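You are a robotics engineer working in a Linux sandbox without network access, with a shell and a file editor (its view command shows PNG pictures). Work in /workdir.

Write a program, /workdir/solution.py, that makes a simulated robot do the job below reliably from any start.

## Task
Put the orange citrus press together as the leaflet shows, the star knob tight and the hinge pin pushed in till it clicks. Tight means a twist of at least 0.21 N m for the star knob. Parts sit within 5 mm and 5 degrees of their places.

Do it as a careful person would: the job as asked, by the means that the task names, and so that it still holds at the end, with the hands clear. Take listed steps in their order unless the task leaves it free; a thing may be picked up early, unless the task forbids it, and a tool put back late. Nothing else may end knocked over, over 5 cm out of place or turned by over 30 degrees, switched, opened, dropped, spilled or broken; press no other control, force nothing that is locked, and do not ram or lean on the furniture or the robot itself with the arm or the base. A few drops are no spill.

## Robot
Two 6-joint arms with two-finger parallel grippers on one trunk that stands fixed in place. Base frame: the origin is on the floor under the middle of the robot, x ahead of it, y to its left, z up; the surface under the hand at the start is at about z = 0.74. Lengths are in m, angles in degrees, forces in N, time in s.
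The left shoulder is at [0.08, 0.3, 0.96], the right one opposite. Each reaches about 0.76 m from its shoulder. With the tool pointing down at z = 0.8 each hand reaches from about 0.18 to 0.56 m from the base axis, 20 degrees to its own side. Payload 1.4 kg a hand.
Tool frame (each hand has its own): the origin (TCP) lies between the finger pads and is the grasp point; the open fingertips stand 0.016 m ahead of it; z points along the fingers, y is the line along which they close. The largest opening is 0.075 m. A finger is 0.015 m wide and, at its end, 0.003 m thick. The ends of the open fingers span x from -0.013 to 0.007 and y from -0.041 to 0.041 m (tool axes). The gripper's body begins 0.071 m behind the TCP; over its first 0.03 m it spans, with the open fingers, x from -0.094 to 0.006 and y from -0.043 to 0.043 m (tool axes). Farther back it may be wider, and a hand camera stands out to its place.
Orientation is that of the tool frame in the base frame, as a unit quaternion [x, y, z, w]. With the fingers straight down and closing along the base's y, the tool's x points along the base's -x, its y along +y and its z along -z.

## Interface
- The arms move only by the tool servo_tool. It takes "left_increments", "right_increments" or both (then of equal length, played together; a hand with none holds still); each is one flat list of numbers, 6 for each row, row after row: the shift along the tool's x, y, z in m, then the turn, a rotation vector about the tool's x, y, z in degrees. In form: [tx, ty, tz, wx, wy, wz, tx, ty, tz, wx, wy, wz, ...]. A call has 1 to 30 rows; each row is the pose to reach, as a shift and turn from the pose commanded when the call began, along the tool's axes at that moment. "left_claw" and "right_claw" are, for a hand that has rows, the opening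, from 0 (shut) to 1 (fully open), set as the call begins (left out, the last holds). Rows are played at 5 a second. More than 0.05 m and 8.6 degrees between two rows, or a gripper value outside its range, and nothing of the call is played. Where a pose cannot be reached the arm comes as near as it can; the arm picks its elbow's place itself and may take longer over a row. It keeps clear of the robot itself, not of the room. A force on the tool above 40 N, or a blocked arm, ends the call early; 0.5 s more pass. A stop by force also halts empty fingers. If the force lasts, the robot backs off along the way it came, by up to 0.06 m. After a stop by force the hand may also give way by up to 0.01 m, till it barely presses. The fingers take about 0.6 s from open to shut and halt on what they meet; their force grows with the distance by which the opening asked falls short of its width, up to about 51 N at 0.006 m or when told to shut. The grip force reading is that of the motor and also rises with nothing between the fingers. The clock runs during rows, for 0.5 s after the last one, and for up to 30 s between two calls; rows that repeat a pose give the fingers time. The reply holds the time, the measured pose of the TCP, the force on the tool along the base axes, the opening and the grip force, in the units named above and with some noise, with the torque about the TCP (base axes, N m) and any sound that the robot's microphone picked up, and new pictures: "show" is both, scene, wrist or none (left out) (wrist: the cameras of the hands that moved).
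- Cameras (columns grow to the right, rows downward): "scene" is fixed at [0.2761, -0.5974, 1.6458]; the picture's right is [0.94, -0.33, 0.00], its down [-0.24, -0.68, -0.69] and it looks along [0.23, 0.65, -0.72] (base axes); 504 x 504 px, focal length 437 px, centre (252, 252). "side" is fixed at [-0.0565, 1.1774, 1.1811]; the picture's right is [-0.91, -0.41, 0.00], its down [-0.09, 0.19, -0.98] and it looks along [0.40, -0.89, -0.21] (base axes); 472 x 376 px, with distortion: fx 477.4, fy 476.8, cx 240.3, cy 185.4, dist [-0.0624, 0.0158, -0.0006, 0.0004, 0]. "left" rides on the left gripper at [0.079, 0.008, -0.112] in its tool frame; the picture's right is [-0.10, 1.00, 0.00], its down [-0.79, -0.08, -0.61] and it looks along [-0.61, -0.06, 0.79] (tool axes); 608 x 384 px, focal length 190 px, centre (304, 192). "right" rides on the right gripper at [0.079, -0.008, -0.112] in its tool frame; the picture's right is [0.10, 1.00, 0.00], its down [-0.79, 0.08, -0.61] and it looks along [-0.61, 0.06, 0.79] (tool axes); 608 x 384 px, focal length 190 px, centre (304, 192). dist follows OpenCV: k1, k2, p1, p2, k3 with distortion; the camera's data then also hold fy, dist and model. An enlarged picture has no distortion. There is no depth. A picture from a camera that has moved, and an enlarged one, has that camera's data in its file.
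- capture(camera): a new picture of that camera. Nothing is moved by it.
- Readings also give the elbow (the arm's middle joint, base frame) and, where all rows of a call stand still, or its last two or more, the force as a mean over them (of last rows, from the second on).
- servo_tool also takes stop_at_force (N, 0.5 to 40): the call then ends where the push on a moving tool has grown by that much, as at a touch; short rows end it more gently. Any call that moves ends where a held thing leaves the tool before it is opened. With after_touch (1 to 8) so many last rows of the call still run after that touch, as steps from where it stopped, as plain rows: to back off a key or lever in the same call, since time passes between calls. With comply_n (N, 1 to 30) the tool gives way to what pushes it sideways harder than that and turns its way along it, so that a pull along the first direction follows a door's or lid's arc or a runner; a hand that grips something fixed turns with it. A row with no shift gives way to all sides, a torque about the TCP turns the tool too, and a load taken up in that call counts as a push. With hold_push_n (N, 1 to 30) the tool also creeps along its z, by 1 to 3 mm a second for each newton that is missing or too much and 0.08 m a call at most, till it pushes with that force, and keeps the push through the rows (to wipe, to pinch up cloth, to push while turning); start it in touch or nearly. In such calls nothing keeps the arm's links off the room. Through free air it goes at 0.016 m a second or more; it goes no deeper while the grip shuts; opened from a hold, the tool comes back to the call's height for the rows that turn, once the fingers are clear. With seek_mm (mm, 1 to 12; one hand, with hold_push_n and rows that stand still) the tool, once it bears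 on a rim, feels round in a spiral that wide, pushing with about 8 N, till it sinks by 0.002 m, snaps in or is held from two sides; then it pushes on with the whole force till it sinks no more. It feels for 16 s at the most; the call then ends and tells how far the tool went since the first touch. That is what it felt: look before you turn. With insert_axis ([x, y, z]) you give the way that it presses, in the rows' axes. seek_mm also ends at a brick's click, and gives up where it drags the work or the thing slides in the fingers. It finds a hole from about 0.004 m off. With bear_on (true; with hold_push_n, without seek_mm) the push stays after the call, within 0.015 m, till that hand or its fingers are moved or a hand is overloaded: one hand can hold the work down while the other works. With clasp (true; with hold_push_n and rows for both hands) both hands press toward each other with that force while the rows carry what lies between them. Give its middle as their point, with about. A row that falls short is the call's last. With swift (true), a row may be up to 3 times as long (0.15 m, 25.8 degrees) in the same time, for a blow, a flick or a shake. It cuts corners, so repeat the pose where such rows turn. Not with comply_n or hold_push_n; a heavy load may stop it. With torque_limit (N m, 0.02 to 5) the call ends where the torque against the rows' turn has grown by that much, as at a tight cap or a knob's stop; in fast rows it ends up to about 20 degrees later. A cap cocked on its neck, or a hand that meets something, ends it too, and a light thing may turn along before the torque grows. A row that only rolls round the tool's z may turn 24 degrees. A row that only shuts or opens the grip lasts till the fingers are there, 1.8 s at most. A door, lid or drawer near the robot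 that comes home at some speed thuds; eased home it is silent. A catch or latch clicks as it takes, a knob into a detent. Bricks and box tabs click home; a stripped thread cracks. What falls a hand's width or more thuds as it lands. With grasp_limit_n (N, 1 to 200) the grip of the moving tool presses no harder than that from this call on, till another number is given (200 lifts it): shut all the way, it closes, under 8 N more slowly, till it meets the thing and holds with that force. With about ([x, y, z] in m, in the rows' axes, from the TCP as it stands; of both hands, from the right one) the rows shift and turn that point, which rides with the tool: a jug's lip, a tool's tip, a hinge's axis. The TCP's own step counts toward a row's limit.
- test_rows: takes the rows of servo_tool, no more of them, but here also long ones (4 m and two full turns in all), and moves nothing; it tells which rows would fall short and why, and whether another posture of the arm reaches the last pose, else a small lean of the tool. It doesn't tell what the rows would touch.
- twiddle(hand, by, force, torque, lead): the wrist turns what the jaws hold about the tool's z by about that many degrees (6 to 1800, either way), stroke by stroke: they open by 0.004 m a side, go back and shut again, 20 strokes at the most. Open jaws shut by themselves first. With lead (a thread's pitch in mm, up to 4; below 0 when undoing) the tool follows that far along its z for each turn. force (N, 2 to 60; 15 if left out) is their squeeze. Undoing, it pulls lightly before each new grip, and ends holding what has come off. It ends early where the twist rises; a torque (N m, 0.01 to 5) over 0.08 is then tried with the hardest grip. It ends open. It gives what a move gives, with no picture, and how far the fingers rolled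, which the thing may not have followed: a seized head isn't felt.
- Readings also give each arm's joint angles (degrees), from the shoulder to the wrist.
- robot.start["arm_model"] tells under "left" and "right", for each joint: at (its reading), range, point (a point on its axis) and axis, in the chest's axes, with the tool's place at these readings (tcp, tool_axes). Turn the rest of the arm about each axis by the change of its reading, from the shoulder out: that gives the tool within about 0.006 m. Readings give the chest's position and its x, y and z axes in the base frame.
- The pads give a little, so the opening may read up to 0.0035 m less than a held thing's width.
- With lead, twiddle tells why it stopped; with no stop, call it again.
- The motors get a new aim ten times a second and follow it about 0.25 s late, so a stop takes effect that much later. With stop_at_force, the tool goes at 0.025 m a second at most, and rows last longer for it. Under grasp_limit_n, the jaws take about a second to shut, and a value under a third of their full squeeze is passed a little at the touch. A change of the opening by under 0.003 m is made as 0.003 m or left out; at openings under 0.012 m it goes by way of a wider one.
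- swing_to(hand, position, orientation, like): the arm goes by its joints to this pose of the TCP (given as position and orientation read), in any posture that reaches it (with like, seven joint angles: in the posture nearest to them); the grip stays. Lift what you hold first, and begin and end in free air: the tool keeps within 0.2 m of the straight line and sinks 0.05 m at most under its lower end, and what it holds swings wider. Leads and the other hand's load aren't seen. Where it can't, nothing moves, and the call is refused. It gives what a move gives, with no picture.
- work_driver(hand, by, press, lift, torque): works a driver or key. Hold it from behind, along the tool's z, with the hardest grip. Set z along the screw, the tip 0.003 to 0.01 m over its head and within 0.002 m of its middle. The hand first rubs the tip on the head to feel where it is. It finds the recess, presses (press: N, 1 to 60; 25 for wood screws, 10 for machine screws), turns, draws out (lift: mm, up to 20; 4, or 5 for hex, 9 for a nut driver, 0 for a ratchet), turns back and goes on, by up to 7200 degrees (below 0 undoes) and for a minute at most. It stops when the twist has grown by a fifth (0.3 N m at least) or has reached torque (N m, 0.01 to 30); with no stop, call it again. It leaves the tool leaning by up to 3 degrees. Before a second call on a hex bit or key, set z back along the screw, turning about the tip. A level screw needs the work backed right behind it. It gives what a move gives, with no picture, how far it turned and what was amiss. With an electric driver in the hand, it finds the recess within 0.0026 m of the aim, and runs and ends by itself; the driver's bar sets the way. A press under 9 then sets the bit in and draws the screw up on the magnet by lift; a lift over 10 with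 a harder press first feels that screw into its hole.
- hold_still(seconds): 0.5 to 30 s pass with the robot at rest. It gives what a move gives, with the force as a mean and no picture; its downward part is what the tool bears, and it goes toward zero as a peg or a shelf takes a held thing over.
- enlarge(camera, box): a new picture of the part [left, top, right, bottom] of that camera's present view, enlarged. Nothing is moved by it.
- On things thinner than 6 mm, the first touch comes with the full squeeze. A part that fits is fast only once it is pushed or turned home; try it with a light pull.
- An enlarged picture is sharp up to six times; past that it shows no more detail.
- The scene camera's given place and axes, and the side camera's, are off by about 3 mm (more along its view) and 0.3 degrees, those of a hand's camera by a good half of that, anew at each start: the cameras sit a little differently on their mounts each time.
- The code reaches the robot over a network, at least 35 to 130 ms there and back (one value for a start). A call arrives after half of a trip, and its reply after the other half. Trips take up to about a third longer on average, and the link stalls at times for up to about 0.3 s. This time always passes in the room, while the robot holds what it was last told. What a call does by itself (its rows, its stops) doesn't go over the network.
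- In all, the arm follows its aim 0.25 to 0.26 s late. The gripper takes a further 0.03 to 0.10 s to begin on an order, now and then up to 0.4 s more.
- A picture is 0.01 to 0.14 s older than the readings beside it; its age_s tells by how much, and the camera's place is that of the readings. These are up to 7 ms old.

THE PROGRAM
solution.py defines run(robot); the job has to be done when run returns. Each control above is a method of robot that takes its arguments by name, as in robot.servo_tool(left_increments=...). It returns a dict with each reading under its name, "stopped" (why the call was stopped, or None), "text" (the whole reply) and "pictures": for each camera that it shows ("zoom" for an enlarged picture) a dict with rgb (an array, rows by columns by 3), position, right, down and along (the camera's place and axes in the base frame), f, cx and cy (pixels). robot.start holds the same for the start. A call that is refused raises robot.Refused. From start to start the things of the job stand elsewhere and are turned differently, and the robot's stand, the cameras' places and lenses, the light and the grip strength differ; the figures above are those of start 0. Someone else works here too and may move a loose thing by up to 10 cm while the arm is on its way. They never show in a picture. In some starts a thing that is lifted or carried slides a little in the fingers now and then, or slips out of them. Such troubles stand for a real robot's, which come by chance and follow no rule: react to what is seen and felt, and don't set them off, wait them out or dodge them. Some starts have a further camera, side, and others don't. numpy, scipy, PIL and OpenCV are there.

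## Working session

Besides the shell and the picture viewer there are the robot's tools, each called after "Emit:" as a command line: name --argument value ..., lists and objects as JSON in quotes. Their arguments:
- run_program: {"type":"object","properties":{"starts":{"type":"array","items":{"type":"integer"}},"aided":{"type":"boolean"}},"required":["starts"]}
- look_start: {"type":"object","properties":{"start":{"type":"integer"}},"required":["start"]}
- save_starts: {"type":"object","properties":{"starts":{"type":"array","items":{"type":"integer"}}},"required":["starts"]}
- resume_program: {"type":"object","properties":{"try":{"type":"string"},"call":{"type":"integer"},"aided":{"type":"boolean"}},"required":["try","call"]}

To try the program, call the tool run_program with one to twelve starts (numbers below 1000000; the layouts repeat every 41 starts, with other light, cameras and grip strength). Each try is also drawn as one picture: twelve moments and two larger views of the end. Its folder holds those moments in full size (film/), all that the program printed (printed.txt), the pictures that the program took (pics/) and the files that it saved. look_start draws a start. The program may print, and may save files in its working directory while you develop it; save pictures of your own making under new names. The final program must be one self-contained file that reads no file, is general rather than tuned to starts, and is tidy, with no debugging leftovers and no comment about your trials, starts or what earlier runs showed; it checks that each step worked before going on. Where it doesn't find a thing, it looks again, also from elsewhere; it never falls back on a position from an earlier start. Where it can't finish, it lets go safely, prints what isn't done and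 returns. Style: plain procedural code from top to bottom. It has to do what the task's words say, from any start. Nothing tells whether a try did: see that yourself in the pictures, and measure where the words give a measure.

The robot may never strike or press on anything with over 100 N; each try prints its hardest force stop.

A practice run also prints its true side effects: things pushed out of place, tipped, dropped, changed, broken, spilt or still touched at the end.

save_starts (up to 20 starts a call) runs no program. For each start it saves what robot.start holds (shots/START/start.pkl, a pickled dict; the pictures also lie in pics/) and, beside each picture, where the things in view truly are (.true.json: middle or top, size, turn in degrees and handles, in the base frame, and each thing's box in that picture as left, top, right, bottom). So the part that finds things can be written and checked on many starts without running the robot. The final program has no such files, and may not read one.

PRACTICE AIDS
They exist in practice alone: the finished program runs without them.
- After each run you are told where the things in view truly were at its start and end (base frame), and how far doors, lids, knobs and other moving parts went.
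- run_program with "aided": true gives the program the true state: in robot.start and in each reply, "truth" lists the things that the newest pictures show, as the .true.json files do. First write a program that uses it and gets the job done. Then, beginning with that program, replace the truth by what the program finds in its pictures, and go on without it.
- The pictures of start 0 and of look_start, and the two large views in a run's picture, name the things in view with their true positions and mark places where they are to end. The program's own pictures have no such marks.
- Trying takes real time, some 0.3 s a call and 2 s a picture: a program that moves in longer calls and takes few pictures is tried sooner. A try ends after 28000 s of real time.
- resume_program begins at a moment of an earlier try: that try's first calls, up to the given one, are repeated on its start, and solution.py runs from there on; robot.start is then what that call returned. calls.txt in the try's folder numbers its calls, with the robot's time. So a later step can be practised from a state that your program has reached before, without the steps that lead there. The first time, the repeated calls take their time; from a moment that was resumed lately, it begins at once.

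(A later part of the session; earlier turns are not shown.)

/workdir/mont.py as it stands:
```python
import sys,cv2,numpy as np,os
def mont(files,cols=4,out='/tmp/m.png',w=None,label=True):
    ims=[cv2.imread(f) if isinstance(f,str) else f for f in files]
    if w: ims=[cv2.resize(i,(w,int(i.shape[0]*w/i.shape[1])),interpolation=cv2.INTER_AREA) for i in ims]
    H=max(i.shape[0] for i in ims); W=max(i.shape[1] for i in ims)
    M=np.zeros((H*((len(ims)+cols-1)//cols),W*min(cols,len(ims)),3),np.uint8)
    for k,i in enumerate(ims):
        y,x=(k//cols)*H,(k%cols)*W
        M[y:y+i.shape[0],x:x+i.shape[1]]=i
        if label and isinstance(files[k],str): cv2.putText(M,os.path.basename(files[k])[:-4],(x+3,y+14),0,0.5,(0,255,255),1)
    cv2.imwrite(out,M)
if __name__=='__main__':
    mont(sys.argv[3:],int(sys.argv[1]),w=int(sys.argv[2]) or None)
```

```bash
cd /workdir; R=runs/041_start523; python3 mont.py 4 380 $R/v212.jpg $R/v225.jpg $R/v227.jpg $R/v234.jpg $R/v236.jpg $R/v242.jpg $R/v245.jpg $R/v247.jpg $R/v253.jpg $R/v255.jpg $R/v259.jpg $R/v263.jpg
```

```text
(no output)
```

View /tmp/m.png

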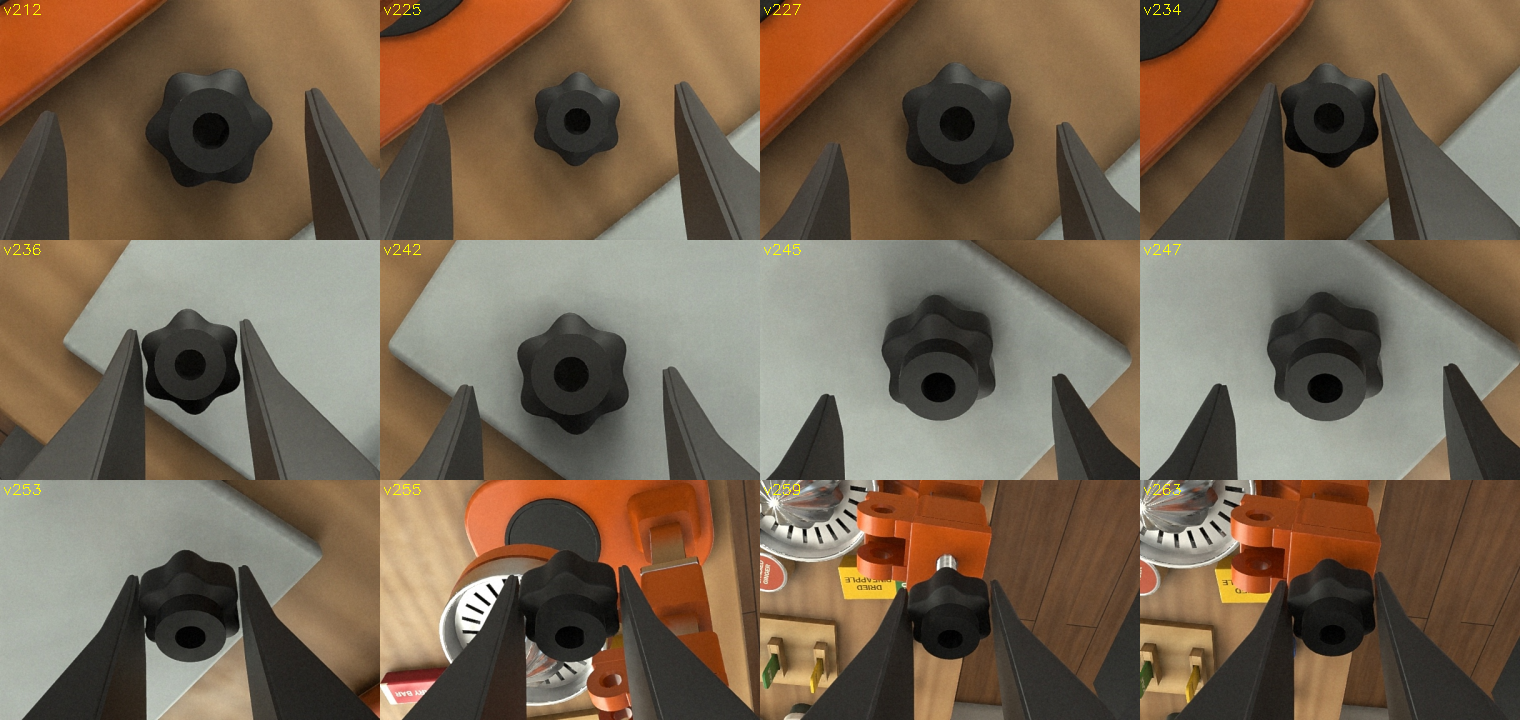

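```bash
cd /workdir; cat src/g_search.py; cat src/f_look.py
```

```text
# ---------------------------------------------------------------- searching

PLAN_PIXEL = 0.0014
AREA = np.array([(0.15, -0.52), (0.76, 0.46)])
TEMPLATES = {}


def plan_view(views, area):
    """Pictures from one camera, joined and redrawn as if it looked straight down on the table."""
    eye = where(views[0]['frame'])
    size = np.ceil((area[1] - area[0])[::-1] / PLAN_PIXEL).astype(int)
    plan = dict(camera=pose(np.array([[0, -1, 0], [-1, 0, 0], [0, 0, -1.0]]), eye[:3, 3]), size=size,
                f=(eye[2, 3] - BOARD_TOP) / PLAN_PIXEL, centre=(area[1] - eye[:2, 3])[::-1] / PLAN_PIXEL)
    u, v = np.meshgrid(np.arange(size[0]), np.arange(size[1]))
    P = apply(inv(eye), np.stack([area[1, 0] - PLAN_PIXEL * v, area[1, 1] - PLAN_PIXEL * u, BOARD_TOP + 0 * u], -1))
    total, weight = np.zeros((*u.shape, 3), np.float32), np.zeros(u.shape, np.float32)
    for view in views:
        uv = project(view, P).astype(np.float32)
        inside = np.clip(np.minimum(uv, view['size'] - 1 - uv).min(-1), 0, 15) * (P[..., 2] > 0.02)
        blur = max(0.3, 0.3 * PLAN_PIXEL * view['f'] / np.median(P[..., 2].clip(0.1)))
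        total += inside[..., None] * cv2.remap(cv2.GaussianBlur(view['rgb'], (0, 0), blur), uv, None, cv2.INTER_CUBIC)
        weight += inside
    plan['seen'] = weight > 0
    rgb = total / np.maximum(weight, 1e-3)[..., None]
    rgb[~plan['seen']] = np.median(rgb[plan['seen']], 0) if plan['seen'].any() else 0
    plan.update(rgb=rgb, layers=layers_of(rgb, 0.6), area=area)
    plan['lens'], plan['maps'] = resampled(plan, 1, 150)
    return plan


def template_from(name, rest, azimuth, elevation):
    """The template of a part that lies in a given way, for a direction of view."""
    key = name, rest, round(azimuth / 15) % 24, round(elevation / 12)
    if key not in TEMPLATES:
        eye = turn('z', 15 * key[2]) @ turn('y', -90 - 12 * key[3]) @ shift(0, 0, -0.7)
        m = MESH.get(name + ' base', MESH[name])
        TEMPLATES[key] = template(dict(f=1000, centre=np.zeros(2)), m, inv(eye) @ rest_pose(name, rest), clip=False)
    return TEMPLATES[key]


def candidates(plan, name, rests, count):
    """The poses on the table at which a part's templates match a plan view best."""
    eye, to_camera = plan['camera'][:3, 3], inv(plan['camera'])
    tile = min(0.14 * (eye[2] - TABLE), 0.11)
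    radius = np.ptp(MESH[name]['V'], axis=0)[:2].max() / 2
    colour = dict(knob=BLACK, pin=BLACK, funnel=STEEL, cone=STEEL, board=GREY).get(name, ORANGE)
    hint = cv2.blur(plan['maps'][24 + colour, 150:-150, 150:-150] * plan['seen'], (6, 6)) > 170
    near_hint = cv2.distanceTransform(np.uint8(~hint), cv2.DIST_L2, 3) * PLAN_PIXEL
    found = []
    for rest in rests:
        lie = rest_pose(name, rest)
        height = min(apply(lie, MESH[name]['V'])[:, 2].max(), 0.07) / 2 * (name != 'stand')
        period = 360 / len(SYMMETRY[name]) if rest in ((0, 0), (180, 0)) and name != 'pin' else 360
        period = 180 if name == 'board' else period
        yaws = np.arange(0, period, 15 if name == 'funnel' else 4 if name == 'cone' and period < 360 else 0.36 / radius)
        yaws -= 90 * (name == 'board')
        level = TABLE if name in ('stand', 'board') else BOARD_TOP
        turned = np.array([turn('z', yaw) @ lie for yaw in yaws])
        for x in np.arange(plan['area'][0, 0] + tile / 2, plan['area'][1, 0], tile):
            for y in np.arange(plan['area'][0, 1] + tile / 2, plan['area'][1, 1], tile):
                u, v = np.clip(project(plan, apply(to_camera, [x, y, level + height])), 0, plan['size'] - 1).astype(int)
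                sight = eye - (x, y, level)
                elevation = np.degrees(np.arcsin(unit(sight)[2]))
                if near_hint[v, u] > 0.7 * (tile + radius) or elevation < 22:
                    continue
                azimuth = np.degrees(np.arctan2(sight[1], sight[0]))
                shapes = [template_from(name, rest, azimuth - yaw, elevation) for yaw in yaws]
                poses = moved(turned, (x, y, level))
                pixel = PLAN_PIXEL * (eye[2] - level - height) / (eye[2] - BOARD_TOP)
                scores, steps = match(plan['lens'], plan['maps'], shapes, to_camera @ poses, tile / 2 / pixel, 2)
                for _ in range(count // 3):
                    k, v, u = np.unravel_index(scores.argmax(), scores.shape)
                    T = moved(poses[k], -pixel * np.array([steps[v], steps[u], 0]))
                    found.append((scores[k, v, u] - 0.02 * (rest != (0, 0)), T))
                    scores[k, max(v - 3, 0):v + 4, max(u - 3, 0):u + 4] = 0
    found.sort(key=lambda f: -f[0])
    best = []
    for score, T in found:
        if len(best) == count:
            break
        if name not in ('stand', 'board') and not over_board(middle_of(name, T)):
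            T = moved(T, (TABLE - BOARD_TOP) * (T[:3, 3] - eye) / (T[2, 3] - eye[2]))
        alike = [np.linalg.norm(middle_of(name, T) - middle_of(name, B)) < 0.012
                 and min(gap(T @ turned, B)[1] for turned in SYMMETRY[name]) < 18 for B in best]
        empty = [np.linalg.norm(middle_of(name, T) - spot) < 0.018 for part, spot in world['empty'] if part == name]
        if not any(alike + empty) and not overlaps(name, T):
            best.append(T)
    return best


def overlaps(name, T):
    """Whether a part at T would take up the room of another one."""
    if name == 'board':
        return False
    near = obstacles(name).query(apply(T, MESH[name]['shell']), distance_upper_bound=0.005)[0]
    return np.isfinite(near).mean() > 0.12


def resting(name, T, metres=0.004, degrees=5):
    """How surely a part is at T, given that it lies there."""
    if name in ('stand', 'board'):
        return in_axes_of(T, spread((metres, metres, 0.0005), (0.15, 0.15, degrees / 2)))
    feet = apply(T, MESH[name]['shell'])
    on_board = over_board(feet[feet[:, 2] < feet[:, 2].min() + 0.012], -0.005)
    level = known('board') and on_board.all() and (tilt_of(T) < 4 or tilt_of(T) > 176)
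    tip = 6 if not level else 1.5
    rolled = spread(0, (0, 0, 12 * (name == 'knob')))
    return rolled + in_axes_of(T, spread((metres, metres, 0.0015 if level else 0.004), (tip, tip, degrees)))


def close_up(camera, name, views):
    """An enlarged picture of where a part is believed to be: one of these views if it will do, else a new one."""
    for view in views:
        uv = project(view, apply(inv(where(view['frame'])), corners(name)))
        if (uv > 10).all() and (uv < view['size'] - 10).all():
            return view
    view = photograph(camera, corners(name), 0.025)
    views += [view] if view else []
    return view


def astray(name, T):
    """How far a loose part at T would be from the board and the stand, between which the parts are handled."""
    if name not in MATE or not known('board') or not known('stand'):
        return 0.0
    return np.linalg.norm(np.vstack([corners('board'), corners('stand')]) - middle_of(name, T), axis=1).min()


def find(camera, plan, name, rests, least):
    """Looks closely at the places in a plan view where a part may be, and takes the best if it is convincing."""
    views, best = [], None
    for T in candidates(plan, name, rests, 24 if name == 'knob' else 7):
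        sure = best and best['worth'] > least + 0.15
        if sure and np.linalg.norm(middle_of(name, T) - middle_of(name, best['guess'])) > 0.06:
            continue
        believe(name, T, resting(name, T))
        view = close_up(camera, name, views)
        fit = best_fit(view, name) if view else None
        if fit and convincing(fit):
            whole = outline(view, MESH[name], fit['T'], clip=False)
            seen = min(1.0, 1.5 * fit['length'] / (whole['length'] @ whole['weight']))
            unlikely = 0.004 * fit['surprise'] + 1.5 * max(astray(name, T) - 0.06, 0)
            fit.update(guess=T, worth=seen * fit['score'] * fit['colour'] - unlikely)
            best = fit if best is None or fit['worth'] > best['worth'] else best
    forget(name)
    if best and best['worth'] > least:
        believe(name, best['guess'], resting(name, best['guess']))
        learn(name, best, new=True)
        if name not in ('stand', 'board'):
            rest_on_floor(name)
    return known(name)


def rest_on_floor(name):
    P = apply(where(name), SURFACE[name])
    floor = np.where(over_board(P, -0.003), BOARD_TOP, TABLE)
    k = (P[:, 2] - floor).argmin()
    insist(name, SURFACE[name][k], floor[k], 0.002)


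def middle_of(name, T):
    return apply(T, (MESH[name]['V'].min(0) + MESH[name]['V'].max(0)) / 2)


# ---------------------------------------------------------------- looking at things

def photograph(camera, points, margin=0.01):
    """An enlarged picture that takes in these points of the base frame, or None if they are out of view."""
    lens = world['lens'][camera]
    P = apply(inv(where(camera + ' camera')), points)
    P = P[P[:, 2] > 0.03]
    if not len(P):
        return None
    uv, pad = project(lens, P), margin * lens['f'] / P[:, 2:]
    low, high = np.maximum((uv - pad).min(0), 0), np.minimum((uv + pad).max(0), lens['size'])
    if (high - low < 4).any():
        return None
    half = lens['size'] * np.clip(((high - low) / lens['size']).max(), 1 / 6, 1) / 2
    middle = np.clip((low + high) / 2, half, lens['size'] - half)
    box = [int(round(v)) for v in (*(middle - half), *(middle + half))]
    return enlarged(camera, box)


def enlarged(camera, box):
    view = as_view(world['robot'].enlarge(camera=camera, box=box)['pictures']['zoom'])
    view['frame'] = camera + ' camera'
    if camera in HANDS:
        note_reading(camera, view['camera'] @ inv(world['lens'][camera]['mount']))
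    return view


def whole_view(camera):
    return enlarged(camera, [0, 0, *map(int, world['lens'][camera]['size'])])


def arm_links(hand, q):
    """Points along the arm's links, from the shoulder to the wrist and out to its motor, for one or many postures."""
    az, a2, a3, pitch = np.radians([q[..., 0], q[..., 1], q[..., 1] + q[..., 2] - ELBOW_BEND, q[..., 1:4].sum(-1)])
    flat = np.stack([np.cos(az), np.sin(az), 0 * az], -1)
    points = [SHOULDER[hand] + SHOULDER_OUT * flat]
    for length, a, n in ((UPPER_ARM, a2, 4), (FOREARM, a3, 6), (WRIST_LINK, pitch, 2), (0.06, pitch - np.pi / 2, 1)):
        for _ in range(n):
            points.append(points[-1] + length / n * (np.sin(a)[..., None] * flat + np.cos(a)[..., None] * UP))
    return np.stack(points, -2)


def arm_bodies(hand):
    """An arm as meshes with their poses, for what it hides."""
    links = arm_links(hand, world['joints'][hand])[[0, 4, 10, 12]]
    solids = []
    for a, b in zip(links, links[1:]):
        along = Rotation.align_vectors([b - a], [UP])[0].as_matrix()
        length = 1000 * np.linalg.norm(b - a)
        solids.append(lathe([(48, -30), (48, length + 30)], HIDING, place=pose(along, a), n=6))
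    return [(gripper_mesh(opening(hand)), where(hand)), (mesh(*solids), np.eye(4))]


def in_front(view, name):
    """The bodies that may hide a part or lie behind it, with their poses in the camera's frame."""
    to_camera = inv(where(view['frame']))
    bodies = [(MESH[other], where(other)) for other in PARTS if other != name and known(other)] + [(SLAB, np.eye(4))]
    for hand in HANDS:
        bodies += arm_bodies(hand)[:1 if view['frame'].startswith(hand) else 2]
    own = project(view, apply(to_camera @ where(name), MESH[name]['V']))
    low, high = np.maximum(own.min(0) - 20, 0), np.minimum(own.max(0) + 20, view['size'])
    near = []
    for m, T in bodies:
        uv = project(view, apply(to_camera @ T, m['V']))
        if (uv.max(0) > low).all() and (uv.min(0) < high).all():
            near.append((m, to_camera @ T))
    return near


def colour_match(view, m, T, others):
    """The share of a mesh's visible surface that has its colour in the picture."""
    shape = template(view, m, T, others, patches=60)
    if shape is None:
        return 0.0
    patch = shape['first'] >= 24
    u, v = np.clip(project(view, apply(T, shape['points'][patch])), 0, view['size'] - 1).astype(int).T
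    if 'colours' not in view:
        view['colours'] = np.array(colour_maps(view['layers']))
    return view['colours'][shape['first'][patch] - 24, v, u].mean()


def best_fit(view, name, slack=0.0):
    """The best of several fits of a part that may have shifted by the covariance slack.

    Its score is the share of its edges that the picture bears out; its evidence also counts how much of it is
    seen and how far it is from where it was expected."""
    m, others = MESH[name], in_front(view, name)
    T0, H = relation(view['frame'], name)
    S = H @ world['P'] @ H.T + in_axes_of(T0, spread((0.00015, 0.00015, 0.003 * abs(T0[2, 3])), 0.15)) + slack
    size = np.sqrt(np.diag(S)[:3].max() + np.diag(S)[3:].max() * np.ptp(m['V']) ** 2 / 16)
    starts = [(T0, np.clip(2.5 * size, 0.002, 0.008))]
    if size > 0.0012:
        starts += [(T, min(2 * size, 0.004)) for T in likely_starts(view, m, T0, S, others, 3 if size < 0.004 else 6)]
    fits = []
    for start, reach in starts:
        T, information, score, length = fit_edges(view, m, T0, S, others, reach, start, 250)
        d = offset_of(T0, T)
        fits.append(dict(T=T, H=H, S=S, offset=d, information=information, score=score, length=length,
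                         surprise=0.5 * d @ np.linalg.solve(S, d), slack=slack))
    weight = min(np.median([f['length'] for f in fits]), 0.6) / 0.004
    for f in fits:
        f['evidence'] = min(weight, f['length'] / 0.003) * (f['score'] - 0.15) - f['surprise']
    best = max(fits, key=lambda f: f['evidence'])
    best['colour'] = colour_match(view, m, best['T'], others)
    return best


def convincing(fit):
    return fit['score'] > 0.3 and fit['evidence'] > 4 and fit['colour'] > max(0.3, 0.55 - 0.008 * fit['evidence'])


def learn(name, fit, new=False):
    """Takes in a fit. A loose part that is new, or far from where it was expected, may lie anywhere on the table."""
    loose = name in loose_parts() or (name == 'stand' and not in_press('ring'))
    slid = in_axes_of(where(name), spread((0.05, 0.05, 0), 0)) * (new or (loose and fit['surprise'] > 4.5))
    doubt(name, fit['slack'] + slid)
    absorb(fit['H'], fit['S'] + slid, fit['offset'], fit['information'])


def measure(view, name, unless=None):
    """Fits a part to a picture and learns from it. With unless, the part may have shifted by that covariance."""
    if view is None or not known(name):
        return False
    fit = best_fit(view, name)
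    if unless is not None:
        loose = best_fit(view, name, unless)
        if convincing(loose) and (not convincing(fit) or loose['evidence'] > fit['evidence'] + 4):
            fit = loose
    if convincing(fit):
        learn(name, fit)
    return convincing(fit)


def in_sight(view, name):
    """Whether a picture should show so much of a part that it means something if the part is not found there."""
    samples = view and outline(view, MESH[name], inv(where(view['frame'])) @ where(name), in_front(view, name), 100)
    return bool(samples) and samples['length'] @ samples['weight'] > 0.065


def corners(name):
    return apply(where(name), MESH[name]['shell'])
```

```bash
cd /workdir; cat src/d_parts.py; cat src/c_match.py; cat rep.py
```

```text
# ---------------------------------------------------------------- the parts (outlines in mm)

ALONG_X, ALONG_Y = turn('y', 90), turn('x', -90)


def fork_ear(y0, y1):
    a = np.radians(np.linspace(-90, 90, 11))
    outer = np.vstack([[15, 11], np.stack([30 + 10.4 * np.cos(a), 21.3 + 10.4 * np.sin(a)], 1), [15, 31.6], [15, 21.3]])
    a = np.concatenate([[-2.4], a, [2.4, np.pi]])
    inner = np.stack([30 + 4.2 * np.cos(a), 21.3 + 4.2 * np.sin(a)], 1)
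    return loft([np.stack([o[:, 0], np.full(len(o), y), o[:, 1]], 1)
                 for o, y in ((outer, y0), (outer, y1), (inner, y1), (inner, y0))], ORANGE, hollow=True)


def stand_foot(inset, z):
    return oblong(-33 + inset, 148.7 - inset, 57.9 - inset, z, 39.6 - inset, 6)


def stud_hole(z):
    return circle(4.6, z, 16) @ rot('z', -11.25)


FOOT = [loft([stand_foot(2.5, 3), stand_foot(0, 5.5), stand_foot(0, 12.6), stand_foot(1.3, 15.6), stand_foot(4.3, 17)],
             ORANGE, sharp=60),
        lathe([(36.2, 17), (36.2, 17.5)], BLACK, x=85),
        loft([square(23.7, 17, 5, 3), square(17, 30, 4, 3), square(16.8, 46, 3, 3)], ORANGE)]
MESH = {
    'stand base': mesh(*FOOT),
    'stand': mesh(
        *FOOT,
        loft([square(9.8, 46), square(9.8, 196.6), square(8.2, 200)], STEEL, sharp=20),
        loft([square(16, 105.7, 1.5), square(16, 112, 1.5)], STEEL),
        lathe([(3.7, 200), (3.7, 218), (2.2, 220)], STEEL, n=12, sharp=60)),
    'ring': mesh(
        loft([square(16.5, 0, 4, 3), square(16.5, 36, 4, 3), square(10.2, 36, 0.01, 3), square(10.2, 0, 0.01, 3)],
             ORANGE, hollow=True),
        lathe([(49.2, 0), (49.2, 11.6), (41.1, 11.6), (41.1, 0)], ORANGE, hollow=True, n=48, x=85),
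        slab([(15.5, 0.6), (37.3, 0.6), (37.3, 10.1), (15.5, 30.2)], -6.8, 6.8, ORANGE)),
    'funnel': mesh(
        lathe([(15.6, 0), (15.6, 8), (39.5, 20.5), (39.5, 32.5), (47, 32.5), (47, 50), (45, 50), (45, 35), (37.7, 35),
               (37.7, 23), (14.1, 9), (14.1, 0)], STEEL, hollow=True, n=40)),
    'cone': mesh(
        lathe([(43, 1.7), (43, 2)], STEEL, n=48),
        lathe([(24.6, 2), (24.2, 13.5), (20.6, 21.5), (15.3, 29.5), (6.9, 36.5), (1, 41)], STEEL, n=24, sharp=100),
        *[loft([oblong(28.3, 39, 1.2, 1.9), oblong(28.3, 39, 1.2, 2.02)], BLACK, place=turn('z', 15 * k))
          for k in range(24)]),
    'head': mesh(
        loft([square(16.1, 0.4, 2.6, 3), square(16.1, 28.3, 2.6, 3)], ORANGE),
        loft([square(16.3, 28.3, 0.4, 3), square(16.3, 35.6, 0.4, 3), stud_hole(35.6), stud_hole(28.3)],
             ORANGE, hollow=True),
        fork_ear(6.6, 14.5), fork_ear(-14.5, -6.6),
        loft([oblong(15, 39, 14.5, 0.4), oblong(15, 39, 14.5, 9.5)], ORANGE)),
    'knob': mesh(
        loft([lobed(r, 3.1, 6, z, 36) for r, z in ((15.45, 10.2), (15.85, 10.6), (15.85, 20.4), (13.3, 23))], BLACK),
        lathe([(9.8, 0), (9.8, 10.2)], BLACK, n=20)),
    'lever': mesh(
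        lathe([(10.4, -6), (10.4, 6), (4.1, 6), (4.1, -6)], ORANGE, hollow=True, place=ALONG_Y, n=20),
        loft([oblong(5.5, 132.5, 5.6, -6.9), oblong(5.5, 132.5, 5.6, 7.1)], ORANGE),
        lathe([(9.3, 131.4), (10.4, 132.5), (11.1, 187.2), (7.6, 190.8)], BLACK, place=ALONG_X, n=16, sharp=60),
        lathe([(37.5, -62), (35.6, -52), (32.5, -42), (27.4, -32), (17.7, -22), (5.2, -15.8), (5.2, -6.9)], STEEL,
              n=24, x=55)),
    'pin': mesh(
        loft([circle(10.1, -21.5, 6), circle(11.1, -20.5, 6), circle(11.1, -1, 6), circle(10.1, 0, 6)], BLACK,
             place=ALONG_X @ turn('z', 30)),
        lathe([(3.6, 0), (3.6, 30), (1.3, 36.8)], STEEL, place=ALONG_X, n=12, sharp=60)),
    'board': mesh(loft([oblong(-150, 150, 180, 0), oblong(-150, 150, 180, 9)], GREY)),
}
PARTS = ('stand', 'ring', 'funnel', 'cone', 'head', 'knob', 'lever', 'pin')
TITLE = dict(stand='stand', ring='ring arm', funnel='funnel', cone='reamer cone', head='fork head', knob='star knob',
             lever='lever', pin='hinge pin', board='board')
SURFACE = {name: cloud(MESH[name], 0.003) for name in PARTS}
MESH = {name: dict(m, shell=cloud(m, spacing), skin=cloud(m, spacing, corners=False))
        for name, m in MESH.items() for spacing in [0.012 if np.ptp(m['V']) > 0.07 else 0.007]}
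TABLE, BOARD_TOP = 0.74, 0.749

# The turns that leave a part looking the same.
SYMMETRY = {name: np.eye(4)[None] for name in MESH}
SYMMETRY.update({name: np.array([turn(axis, 360 * k / n) for k in range(n)])
                 for name, axis, n in (('funnel', 'z', 24), ('cone', 'z', 24), ('knob', 'z', 6), ('pin', 'x', 6))})

# Where each part belongs in the stand's frame, and the part that it goes onto.
PLACE = dict(stand=np.eye(4), ring=shift(0, 0, 0.112), funnel=shift(0.085, 0, 0.091), cone=shift(0.085, 0, 0.126),
             head=shift(0, 0, 0.172), knob=shift(0, 0, 0.208), lever=shift(0.03, 0, 0.1933),
             pin=shift(0.03, -0.0146, 0.1933) @ turn('z', 90))
MATE = dict(ring='stand', funnel='ring', cone='funnel', head='stand', knob='stand', lever='head', pin='head')

# How far from its place a part's straight way in begins, and how far from it the close fit begins.
ENTRY = dict(ring=0.113, funnel=0.04, cone=0.022, head=0.053, knob=0.017, lever=0.043, pin=0.042)
MOUTH = dict(ring=0.088, funnel=0.012, cone=0.014, head=0.028, knob=0.012, lever=0.021, pin=0.037)
# How far from their places the knob and the pin stop when they are merely put in, and the knob's twist in N m.
LOOSE = dict(knob=0.008, pin=0.016)
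TIGHT = 0.45
HOME_SPAN = 0.0507

# How a part can lie, turned from upright about its x and then its y: the usual ways, some of them partly on the
# board's edge, and the ways in which it may land after a fall.
RESTS = dict({name: [(0, 0)] for name in MESH}, funnel=[(0, 0), (0, 41), (0, 22)],
             knob=[(0, 0), (0, 90), (180, 0), (0, 62)], lever=[(0, 0), (0, 34), (0, 11), (14, 32), (-14, 32)])
FALLEN = dict(ring=[(180, 11.6)], funnel=[(180, 0)], cone=[(0, 132)], head=[(90, 0), (-90, 0), (0, -90), (180, 0)],
              knob=[(90, 0), (65, 0)], lever=[(112, 0), (-112, 0)], pin=[(0, 14), (0, -28), (0, -90)])
# The ways in which a part can be put down for another grasp.
STEADY = dict(ring=[(0, 0)], funnel=[(0, 0), (0, 41)], cone=[(0, 0)], head=[(0, 0)] + FALLEN['head'],
              knob=[(0, 0), (90, 0), (0, 90)], lever=[(0, 0)], pin=[(0, 0)])


def rest_pose(name, rest):
    """A part lying in that way, with its middle over the origin and its lowest point at z = 0."""
    T = turn('y', rest[1]) @ turn('x', rest[0])
    V = apply(T, MESH[name]['V'])
    middle = (V.min(0) + V.max(0)) / 2
    return shift(-middle[0], -middle[1], 0 if rest == (0, 0) and name in ('stand', 'cone') else -V[:, 2].min()) @ T


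# ---------------------------------------------------------------- the gripper (mm, tool frame)

# Along a finger: z, the x of its sloping back, and its thickness. Its front is at x = 7.
FINGER = np.array([(16, -13, 3), (-8, -35, 9), (-28, -55, 19), (-42, -75, 25), (-62, -94, 25)], float)
PALM = -47


def finger(side, width, grow=0.0):
    half = 500 * width
    rings = [np.array([(x, side * y, z + (grow if z > 0 else 0)) for x, y in (
        (7 + grow, half - grow), (back - grow, half - grow), (back - grow, half + thick + grow),
        (7 + grow, half + thick + grow))]) for z, back, thick in FINGER]
    return loft(rings, HIDING)


def gripper_body():
    return [loft([oblong(-95, 7, 44, PALM), oblong(-95, 7, 44, -82)], HIDING),
            lathe([(33, -82), (33, -190)], HIDING, n=8, x=-44)]


def gripper_mesh(width):
    return mesh(finger(1, width, 0.7), finger(-1, width, 0.7), *gripper_body())


def gripper_points():
    """Points on the shut gripper, the side to which each moves as it opens, and the margin that each wants."""
    fine, coarse = cloud(mesh(finger(1, 0)), 0.004), cloud(mesh(finger(1, 0)), 0.014)
    one = np.vstack([fine[fine[:, 2] > 0.002], coarse[coarse[:, 2] < 0]])
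    body = cloud(mesh(gripper_body()[0], loft([oblong(68, 99, 20, -102), oblong(68, 99, 20, -136)], HIDING),
                      loft([oblong(-10, 68, 6, -114), oblong(-10, 68, 6, -126)], HIDING)), 0.022)
    points = np.vstack([one, one * [1, -1, 1], body])
    side = np.repeat([1, -1, 0], [len(one), len(one), len(body)])
    return points, side, np.interp(points[:, 2], [-0.11, -0.08, -0.02, 0.002], [0.012, 0.003, 0.0015, 0])


SLAB_FRONT, SLAB_MIDDLE, SLAB_HALF = 0.165, 0.82, 0.037  # The slab that bears the arms.
SLAB = mesh(loft([oblong(0, 1000 * SLAB_FRONT, 450, 1000 * (SLAB_MIDDLE + z)) for z in (-SLAB_HALF, SLAB_HALF)],
                 HIDING))
GRIPPER = gripper_points()
GRIPPER_TIPS = np.array([(7, 0, 16), (-13, 0, 16), (-75, 0, -42), (-44, 44, -47), (-44, -44, -47),
                         (99, 0, -102)]) / 1000


# ---------------------------------------------------------------- templates

def cue_maps(rgb):
    """For each pixel, 0 to 255: three kinds of edge in eight directions, then one map for each material's colour.

    An edge counts for less where the picture is full of its kind."""
    layers = layers_of(rgb, 0.6)
    gx, gy = (cv2.Sobel(layers, -1, *d, scale=1 / 8) for d in ((1, 0), (0, 1)))
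    slopes = [gx * np.float32(np.cos(a)) + gy * np.float32(np.sin(a)) for a in np.arange(8) * np.pi / 4]
    maps = []
    for red, bright in ((1, 0), (0, 1), (0, 0)):
        g = [edge_strength(slope, red, bright) for slope in slopes]
        for k in range(8):
            pure = np.maximum(g[k] - 0.8 * np.maximum(g[k - 2], g[k - 6]), 0) ** 2
            edge = cv2.dilate(pure / (pure + 0.7), np.ones((3, 3)))
            maps.append(np.clip(edge - cv2.blur(edge, (41, 41)) + 0.25, 0, 1))
    return (255 * np.array(maps + colour_maps(layers))).astype(np.uint8)


def colour_maps(layers):
    redness, brightness, warmth = cv2.split(layers)
    dark = np.clip((np.percentile(brightness, 70) - brightness - 0.35) / 0.3, 0, 1)
    orange = np.clip((redness - 0.42) / 0.18, 0, 1)
    grey = np.clip((0.27 - redness) / 0.12, 0, 1) * np.clip((0.65 - warmth) / 0.25, 0, 1)
    return [0 * dark, orange, dark * (1 - orange), 0.5 * (1 - orange + grey), grey * (1 - dark)]


def evenly(weights, count):
    """Indices drawn at even steps of these weights."""
    return np.searchsorted(np.cumsum(weights), (np.arange(count) + 0.5) / count * weights.sum())


def template(view, m, T, others=(), clip=True, edges=70, patches=26):
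    """Points of a mesh, seen at T, at which a picture should show an edge or a colour. None if too little is seen."""
    samples = outline(view, m, T, others, 2 * edges, clip)
    if samples is None:
        return None
    P = apply(T, m['skin'])
    depth, material, normal, owner = cast(facing([(m, T)] + list(others)), P / P[:, 2:])
    seen = (owner == 0) & (depth > P[:, 2] - 0.001) & (np.abs((normal * unit(P)).sum(1)) > 0.3)
    if clip:
        seen &= ((project(view, P) > 0) & (project(view, P) < view['size'])).all(1)
    if not seen.any():
        return None
    e = evenly(samples['weight'], edges)
    c = evenly(seen / (np.bincount(material[seen], minlength=6)[material] + 3), patches)
    red, bright = samples['red'][e], samples['bright'][e]
    tangent = unit(np.diff(m['V'][samples['edge'][e]], axis=1)[:, 0]) * np.where(red + bright < 0, -1, 1)[:, None]
    return dict(points=np.vstack([samples['points'][e], m['skin'][c]]), tangent=np.pad(tangent, ((0, patches), (0, 0))),
                first=np.concatenate([np.select([red != 0, bright != 0], [0, 8], 16), 24 + material[c]]))


def match(view, maps, templates, poses, reach, stride):
    """Scores (0 to 1) of templates at poses in the camera's frame, each shifted by up to reach pixels either way."""
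    points, tangent, first = (np.array([t[key] for t in templates]) for key in ('points', 'tangent', 'first'))
    uv = project(view, carried(poses, points))
    along = project(view, carried(poses, points + 0.001 * tangent)) - uv
    direction = np.round(np.arctan2(along[..., 0], -along[..., 1]) * 4 / np.pi).astype(int) % 8
    channel = np.where(first < 24, first + direction, first)
    n = int(np.ceil(reach / stride)) * stride
    windows = np.lib.stride_tricks.sliding_window_view(maps, (2 * n + 1,) * 2, (1, 2))[..., ::stride, ::stride]
    corner = np.clip(np.round(uv).astype(int) - n, 0, np.array(windows.shape[2:0:-1]) - 1)
    total = windows[channel, corner[..., 1], corner[..., 0]].sum(1, dtype=np.uint16)
    return total / (255.0 * first.shape[1]), np.arange(-n, n + 1, stride)


def resampled(view, scale, border):
    """The cue maps of a view at another scale, in a blank border, and the lens that goes with them."""
    way = cv2.INTER_AREA if scale < 1 else cv2.INTER_CUBIC
    rgb = cv2.resize(view['rgb'], None, fx=scale, fy=scale, interpolation=way)
    maps = np.pad(cue_maps(rgb), ((0, 0), (border, border), (border, border)), constant_values=70)
    return dict(f=view['f'] * scale, centre=(view['centre'] + 0.5) * scale - 0.5 + border), maps


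def likely_starts(view, m, T0, S, others, count):
    """The poses around T0, within the covariance S, at which a mesh best suits the picture at a coarse scale."""
    shape = template(view, m, T0, others)
    if shape is None:
        return []
    middle = shape['points'].mean(0)
    depth = max(apply(T0, middle)[2], 0.05)
    J = np.hstack([T0[:3, :3], T0[:3, :3] @ np.cross(middle, np.eye(3))])
    ray = apply(T0, middle) / depth
    across = np.array([[1, 0, -ray[0]], [0, 1, -ray[1]]]) @ J
    C = across @ S @ across.T
    pixel = np.clip(np.ptp(m['V'], axis=0).max() / 80, 0.0007, 0.0013)
    reach = int(np.clip(3.5 * np.sqrt(np.diag(C).max()) / pixel, 3, 40))
    lens, maps = resampled(view, depth / view['f'] / pixel, 2 * reach + 4)
    gain = S @ across.T @ np.linalg.inv(C)
    draws = np.random.default_rng(1).multivariate_normal(np.zeros(6), S, 60) * np.linspace(0, 1.5, 60)[:, None]
    draws -= draws @ across.T @ gain.T
    scores, steps = match(lens, maps, [shape], np.array([nudge(T0, x) for x in draws]), reach, 1)
    shifts = pixel * np.stack(np.meshgrid(steps, steps), -1)
    scores -= 0.004 * (shifts @ np.linalg.inv(C) * shifts).sum(-1)
    scores -= 0.002 * (draws @ np.linalg.inv(S) * draws).sum(1)[:, None, None]
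    starts = []
    for _ in range(count):
        k, v, u = np.unravel_index(scores.argmax(), scores.shape)
        starts.append(moved(nudge(T0, draws[k]), [*shifts[v, u], 0]))
        scores[k] = 0
        scores[:, max(v - 1, 0):v + 2, max(u - 1, 0):u + 2] -= 0.03
    return starts
"""rep.py RUN m...  : replays fits of a run with the present code; overlays in /tmp/m.png (red = expected, green = fit)"""
from dev import *
load('e_world','f_look','g_search','h_plan'); from dev import *
def entries(run):
    out={}
    with open(f'/workdir/runs/{run}/fits.pkl','rb') as f:
        while True:
            try: e=pickle.load(f)
            except EOFError: break
            out[e[0]]=e[1:]
    return out
def restore(run,e):
    v,name,slack,st=e; world.clear(); world.update(pickle.loads(pickle.dumps(st)))
    rgb=cv2.imread(f'/workdir/runs/{run}/v{v["id"]:03d}.jpg')[...,::-1].copy()
    return dict(v,rgb=rgb,layers=layers_of(rgb)),name,slack
def overlay(v,name,f,label):
    img=v['rgb'][...,::-1].copy(); o=in_front(v,name)
    dots(img,v,MESH[name],relation(v['frame'],name)[0],o,count=60,col=(0,0,255))
    dots(img,v,MESH[name],f['T'],o,count=150,col=(0,255,0))
    cv2.putText(img,label,(4,22),0,.7,(0,0,0),4); cv2.putText(img,label,(4,22),0,.7,(0,255,255),2); return img
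if __name__=='__main__':
    ims=[]
    for a in sys.argv[1:]:
        if 'start' in a: run=a; E=entries(run); continue
        for n in (range(int(a.split('-')[0]),int(a.split('-')[1])+1) if '-' in a else [int(a)]):
            v,name,slack=restore(run,E[n]); f=best_fit(v,name,slack)
            print(run,n,name,'sc%.2f ev%.0f su%.0f co%.2f len%.0f'%(f['score'],f['evidence'],f['surprise'],f['colour'],1000*f['length']),(1000*f['offset'][:3]).round(1),np.degrees(f['offset'][3:]).round(1))
            ims.append(overlay(v,name,f,'%d %s %.2f'%(n,name,f['score'])))
    c=2 if len(ims)<=4 else 3 if len(ims)<=9 else 4
    mont(ims,c,w={2:608,3:480,4:400}[c])
```

```bash
cd /workdir; cat src/b_mesh.py | sed -n 1,88p; sed -n 1,189p src/c_fit.py
```

```text
# ---------------------------------------------------------------- meshes

AIR, ORANGE, BLACK, STEEL, GREY, HIDING = range(6)


def circle(r, z, n=32, x=0.0):
    a = np.arange(n) * 2 * np.pi / n
    return np.stack([x + r * np.cos(a), r * np.sin(a), np.full(n, float(z))], 1)


def oblong(x0, x1, half, z, corner=0.0, n=1):
    """Outline of a rectangle whose corners are rounded in n steps."""
    out = []
    for k, (x, y) in enumerate([(x1, half), (x0, half), (x0, -half), (x1, -half)]):
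        mid = np.array([x, y]) - corner * np.array([(1, 1), (-1, 1), (-1, -1), (1, -1)][k])
        for a in (k + (np.arange(n + 1) / n if corner else np.zeros(1))) * np.pi / 2:
            out.append([mid[0] + corner * np.cos(a), mid[1] + corner * np.sin(a), z])
    return np.array(out, float)


def square(half, z, corner=0.0, n=1):
    return oblong(-half, half, half, z, corner, n)


def lobed(r, depth, lobes, z, n):
    ring = circle(1.0, z, n)
    ring[:, :2] *= (r - depth * (1 - np.cos(lobes * np.arange(n) * 2 * np.pi / n)) / 2)[:, None]
    return ring


def loft(rings, material, hollow=False, place=None, sharp=40.0):
    """A solid through outlines (mm): capped at both ends, or closed in itself when hollow."""
    n, m = len(rings[0]), len(rings)
    V = np.concatenate(list(rings) + [rings[0].mean(0)[None], rings[-1].mean(0)[None]]) / 1000
    i = np.arange(n)
    j = (i + 1) % n
    F = []
    for k in range(m if hollow else m - 1):
        a, b = k * n, (k + 1) % m * n
        F += [np.stack([a + i, a + j, b + j], 1), np.stack([a + i, b + j, b + i], 1)]
    if not hollow:
        a = (m - 1) * n
        F += [np.stack([j, i, np.full(n, m * n)], 1), np.stack([a + i, a + j, np.full(n, m * n + 1)], 1)]
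    F = np.concatenate(F)
    if place is not None:
        V = apply(place, V)
    if np.linalg.det(V[F]).sum() < 0:
        F = F[:, ::-1]
    return V, F, material, sharp


def lathe(profile, material, hollow=False, place=None, n=32, x=0.0, sharp=40.0):
    return loft([circle(r, z, n, x) for r, z in profile], material, hollow, place, sharp)


def slab(outline_xz, y0, y1, material):
    """A side outline drawn out along y."""
    o = np.array(outline_xz, float)
    return loft([np.stack([o[:, 0], np.full(len(o), y), o[:, 1]], 1) for y in (y0, y1)], material)


def mesh(*solids):
    """Joins solids and lists their edges with the two faces at each."""
    first = np.cumsum([0] + [len(s[0]) for s in solids])
    V = np.concatenate([s[0] for s in solids])
    F = np.concatenate([s[1] + k for s, k in zip(solids, first)])
    material, limit = (np.concatenate([np.full(len(s[1]), s[k]) for s in solids]) for k in (2, 3))
    N = unit(np.cross(V[F[:, 1]] - V[F[:, 0]], V[F[:, 2]] - V[F[:, 0]]))
    E = np.sort(np.concatenate([F[:, [0, 1]], F[:, [1, 2]], F[:, [2, 0]]]), 1)
    order = np.lexsort(E.T)
    E, faces = E[order][::2], (order % len(F)).reshape(-1, 2)
    bend = np.degrees(np.arccos(np.clip((N[faces[:, 0]] * N[faces[:, 1]]).sum(1), -1, 1)))
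    keep = bend > 0.5
    return dict(V=V, F=F, N=N, material=material, E=E[keep], faces=faces[keep],
                sharp=(bend > limit[faces[:, 0]])[keep])


def cloud(m, spacing, corners=True):
    """Points all over the surface of a mesh."""
    a, b, c = m['V'][m['F']].transpose(1, 0, 2)
    area = np.linalg.norm(np.cross(b - a, c - a), axis=1) / 2
    dice = np.random.default_rng(0)
    k = dice.choice(len(area), int(6 * area.sum() / spacing ** 2), p=area / area.sum())
    w = dice.dirichlet([1, 1, 1], len(k))
    points = np.vstack([m['V'][:None if corners else 0], w[:, :1] * a[k] + w[:, 1:2] * b[k] + w[:, 2:] * c[k]])
    return points[np.unique(np.round(points / spacing), axis=0, return_index=True)[1]]


# ---------------------------------------------------------------- pictures and edges

def layers_of(rgb, blur=0.8):
    """Redness, brightness and warmth, on log scales."""
    r, g, b = cv2.split(cv2.GaussianBlur(rgb.astype(np.float32), (0, 0), blur))
    return cv2.merge([np.log((r + 14) / (g + 14)), np.log((r + g + b) / 3 + 22), np.log((r + 20) / (b + 20))])


def as_view(picture):
    """A picture with its camera."""
    rgb = picture['rgb']
    f, cx, cy = picture['f'], picture['cx'] - 0.5, picture['cy'] - 0.5
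    if picture.get('dist') is not None:
        K = np.array([[f, 0, cx], [0, picture.get('fy', f), cy], [0, 0, 1]])
        rgb = cv2.undistort(rgb, K, np.array(picture['dist'], float), None,
                            np.array([[f, 0, cx], [0, f, cy], [0, 0, 1]]))
    axes = Rotation.from_matrix(np.array([picture['right'], picture['down'], picture['along']]).T).as_matrix()
    return dict(rgb=rgb, layers=layers_of(rgb), f=f, centre=np.array([cx, cy]), size=np.array(rgb.shape[1::-1]),
                camera=pose(axes, picture['position']))


def project(view, P):
    """Pixels of points given in the camera's frame."""
    return view['centre'] + view['f'] * P[..., :2] / np.maximum(P[..., 2:], 1e-3)


def facing(bodies):
    """The triangles of (mesh, pose in the camera's frame) pairs that face the camera, set up for rays."""
    sides, planes, materials, owners = [], [], [], []
    for k, (m, T) in enumerate(bodies):
        V, N = apply(T, m['V']), m['N'] @ T[:3, :3].T
        d = (N * V[m['F'][:, 0]]).sum(1)
        front = d < -1e-7
        a, b, c = V[m['F'][front]].transpose(1, 0, 2)
        sides.append(unit(np.stack([np.cross(b, a), np.cross(c, b), np.cross(a, c)])))
        planes.append(N[front] / d[front, None])
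        materials.append(m['material'][front])
        owners.append(np.full(front.sum(), k))
    return (np.concatenate(sides, 1).astype(np.float32), np.concatenate(planes).astype(np.float32),
            np.concatenate(materials), np.concatenate(owners))


def cast(triangles, rays):
    """Depth, material, normal and owner of what each ray (x, y, 1) meets first."""
    sides, planes, materials, owners = triangles
    rays = rays.astype(np.float32)
    inside = np.minimum(np.minimum(rays @ sides[0].T, rays @ sides[1].T), rays @ sides[2].T) > -1e-7
    nearness = (rays @ planes.T) * inside
    hit = nearness.argmax(1)
    best = nearness[np.arange(len(rays)), hit]
    met = best > 1e-3
    return (1 / np.maximum(best, 1e-3), np.where(met, materials[hit], AIR), unit(planes[hit]),
            np.where(met, owners[hit], -1))


def outline(view, m, T, others=(), count=400, clip=True):
    """Points on the visible edges of a mesh at pose T in the camera's frame, with what lies to either side."""
    V, N = apply(T, m['V']), m['N'] @ T[:3, :3].T
    front = ((N * V[m['F'][:, 0]]).sum(1) < 0)[m['faces']]
    E = m['E'][(front[:, 0] != front[:, 1]) | (m['sharp'] & front.any(1))]
    E = E[(V[E, 2] > 0.02).all(1)]
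    ends = project(view, V[E])
    length = np.linalg.norm(ends[:, 1] - ends[:, 0], axis=1)
    if clip:
        length = length * ((ends.max(1) > 0) & (ends.min(1) < view['size'])).all(1)
    total = np.concatenate([[0], np.cumsum(length)])
    if total[-1] < 20:
        return None
    spacing = max(total[-1] / (2 * count), 1.5)
    along = np.arange(spacing / 2, total[-1], spacing)
    k = np.searchsorted(total, along) - 1
    t = ((along - total[k]) / length[k])[:, None]
    P = V[E[k, 0]] * (1 - t) + V[E[k, 1]] * t
    tangent = unit(ends[k, 1] - ends[k, 0])
    normal = np.stack([-tangent[:, 1], tangent[:, 0]], 1)
    triangles = facing([(m, T)] + list(others))
    rays = P / P[:, 2:]
    keep = cast(triangles, rays)[0] > P[:, 2] - 0.0008
    if clip:
        uv = project(view, P)
        keep &= ((uv > 4) & (uv < view['size'] - 5)).all(1)
    if keep.sum() < 8:
        return None
    k, P, normal, rays = k[keep], P[keep], normal[keep], rays[keep]
    step = np.pad(normal, ((0, 0), (0, 1))) * np.maximum(0.8 / view['f'], 0.0003 / P[:, 2:])
    (d0, m0, n0, o0), (d1, m1, n1, o1) = cast(triangles, rays - step), cast(triangles, rays + step)
    keep = (m0 != m1) | ((n0 * n1).sum(1) < 0.85) | (np.abs(d0 - d1) > 0.006)
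    keep &= ((o0 == 0) | (o1 == 0)) & (m0 != HIDING) & (m1 != HIDING) & ((m0 != AIR) | (m1 != AIR))
    dark0, dark1 = m0 == BLACK, m1 == BLACK
    keep &= ~(dark0 & dark1)
    red = (m1 == ORANGE).astype(int) - (m0 == ORANGE) + ((m0 == GREY) & (m1 == AIR)) - ((m1 == GREY) & (m0 == AIR))
    bright = np.where(red == 0, dark0.astype(int) - dark1, 0)
    if keep.sum() < 8:
        return None
    found = dict(points=apply(inv(T), P), normal=normal, red=red, bright=bright,
                 weight=np.where((m0 == m1) & (m0 == ORANGE), 0.5, 1.0), edge=E[k],
                 length=spacing * P[:, 2] / view['f'])
    found = {key: value[keep] for key, value in found.items()}
    # Edges that fall together in the picture count as one.
    marks = np.hstack([project(view, P[keep]), spacing * np.abs(normal[keep])])
    found['weight'] /= cKDTree(marks).query_ball_point(marks, 0.7 * spacing, return_length=True)
    return found


def edge_strength(slope, red, bright):
    """How well slopes (last axis: redness, brightness, warmth) suit each kind of edge; 1 is a fair edge."""
    plain = np.hypot(slope[..., 1], 0.8 * slope[..., 2]) / 0.035
    return np.maximum(np.where(red != 0, red * slope[..., 0] / 0.04,
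                               np.where(bright != 0, bright * slope[..., 1] / 0.07, plain)), 0)


def edge_candidates(view, samples, T, reach, keep=4):
    """The strongest picture edges along each sample's normal: offsets in pixels, and their worth."""
    uv, normal = project(view, apply(T, samples['points'])), samples['normal']
    stride = max(1.0, reach / 24)
    steps = np.arange(-np.ceil(reach / stride) - 2, np.ceil(reach / stride) + 3) * stride
    tangent = normal[:, ::-1] * [1, -1]
    layers = view['layers'] if stride < 1.3 else cv2.GaussianBlur(view['layers'], (0, 0), 0.5 * stride)
    profile = 0
    for side in (-1.5, 0, 1.5):
        grid = ((uv + side * stride * tangent)[:, None] + steps[:, None] * normal[:, None]).astype(np.float32)
        profile = profile + cv2.remap(layers, grid, None, cv2.INTER_LINEAR, borderMode=cv2.BORDER_REPLICATE) / 3
    g = edge_strength((profile[:, 2:] - profile[:, :-2]) / 2, samples['red'][:, None], samples['bright'][:, None])
    a, b, c = g[:, :-2], g[:, 1:-1], g[:, 2:]
    peaks = np.where((b > a) & (b >= c) & (b > 0.3), b, 0)
    offset = steps[2:-2] + stride * np.clip(0.5 * (a - c) / np.minimum(a - 2 * b + c, -1e-6), -0.5, 0.5)
    best = np.argsort(-peaks, 1)[:, :keep]
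    peaks, offset = np.take_along_axis(peaks, best, 1), np.take_along_axis(offset, best, 1)
    worth = peaks ** 2 / (peaks ** 2 + 0.6) * (peaks / np.maximum(peaks[:, :1], 1e-6)) ** (2 / keep)
    return (uv * normal).sum(1)[:, None] + offset, worth


def nudge(T, x):
    """T moved by x: a shift (m) and a turn (radians), both in its own frame."""
    return T @ pose(cv2.Rodrigues(np.array(x[3:], float))[0], x[:3])


def offset_of(T0, T):
    D = inv(T0) @ T
    return np.concatenate([D[:3, 3], np.radians(rotvec(D))])


def edge_jacobian(view, samples, T):
    """Each sample's place along its normal (pixels), and how that changes with a nudge of T."""
    P, n = apply(T, samples['points']), samples['normal']
    g = np.concatenate([n, -(n * P[:, :2]).sum(1, keepdims=True) / P[:, 2:]], 1) * view['f'] / P[:, 2:]
    g = g @ T[:3, :3]
    return (project(view, P) * n).sum(1), np.concatenate([g, np.cross(samples['points'], g)], 1)


def weigh_edges(miss, worth, sigma):
    """Blends each sample's candidates by their distance: its likely miss and its weight."""
    w = worth * np.exp(-0.5 * (miss / sigma) ** 2)
    total = w.sum(1)
    return (w * miss).sum(1) / np.maximum(total, 1e-9), total / (total + 0.25)


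def fit_edges(view, m, T0, covariance, others=(), reach=0.008, start=None, count=400):
    """Fits a mesh to a picture, from a guess T0 in the camera's frame with its covariance.

    Gives the pose, the information that the picture holds about it, the share of the edges that were met
    beyond what chance would meet, and their length."""
    T = T0 if start is None else start
    prior = np.linalg.inv(covariance)
    per_metre = view['f'] / max(apply(T, m['V'].mean(0))[2], 0.05)
    finest = max(0.9, 0.00025 * per_metre)
    span = max(reach * per_metre, 4 * finest)
    while True:
        samples = outline(view, m, T, others, count)
        if samples is None:
            return T0, np.zeros((6, 6)), 0.0, 0.0
        found, worth = edge_candidates(view, samples, T, span)
        independent = min(1.0, 40 / len(found))
        for sigma in np.geomspace(span / 2, max(span / 6, finest), 6):
            place, J = edge_jacobian(view, samples, T)
            miss, w = weigh_edges(found - place[:, None], worth, sigma)
            w = w * samples['weight'] * independent / max(0.5 * sigma, 0.8 * finest) ** 2
            information = (J.T * w) @ J
            T = nudge(T, np.linalg.solve(information + prior, (J.T * w) @ miss - prior @ offset_of(T0, T)))
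        if span <= 4 * finest:
            break
        span = max(span / 2.2, 4 * finest)
    found, worth = edge_candidates(view, samples, T, 14 * finest, keep=8)
    miss = (found - edge_jacobian(view, samples, T)[0][:, None]) / finest
    met = [np.average((worth * np.exp(-0.5 * ((miss - beside) / 1.5) ** 2)).max(1), weights=samples['weight'])
           for beside in (0, -12, -9, -6, 6, 9, 12)]
    return T, information, met[0] - np.mean(met[1:]), samples['length'] @ samples['weight']
```

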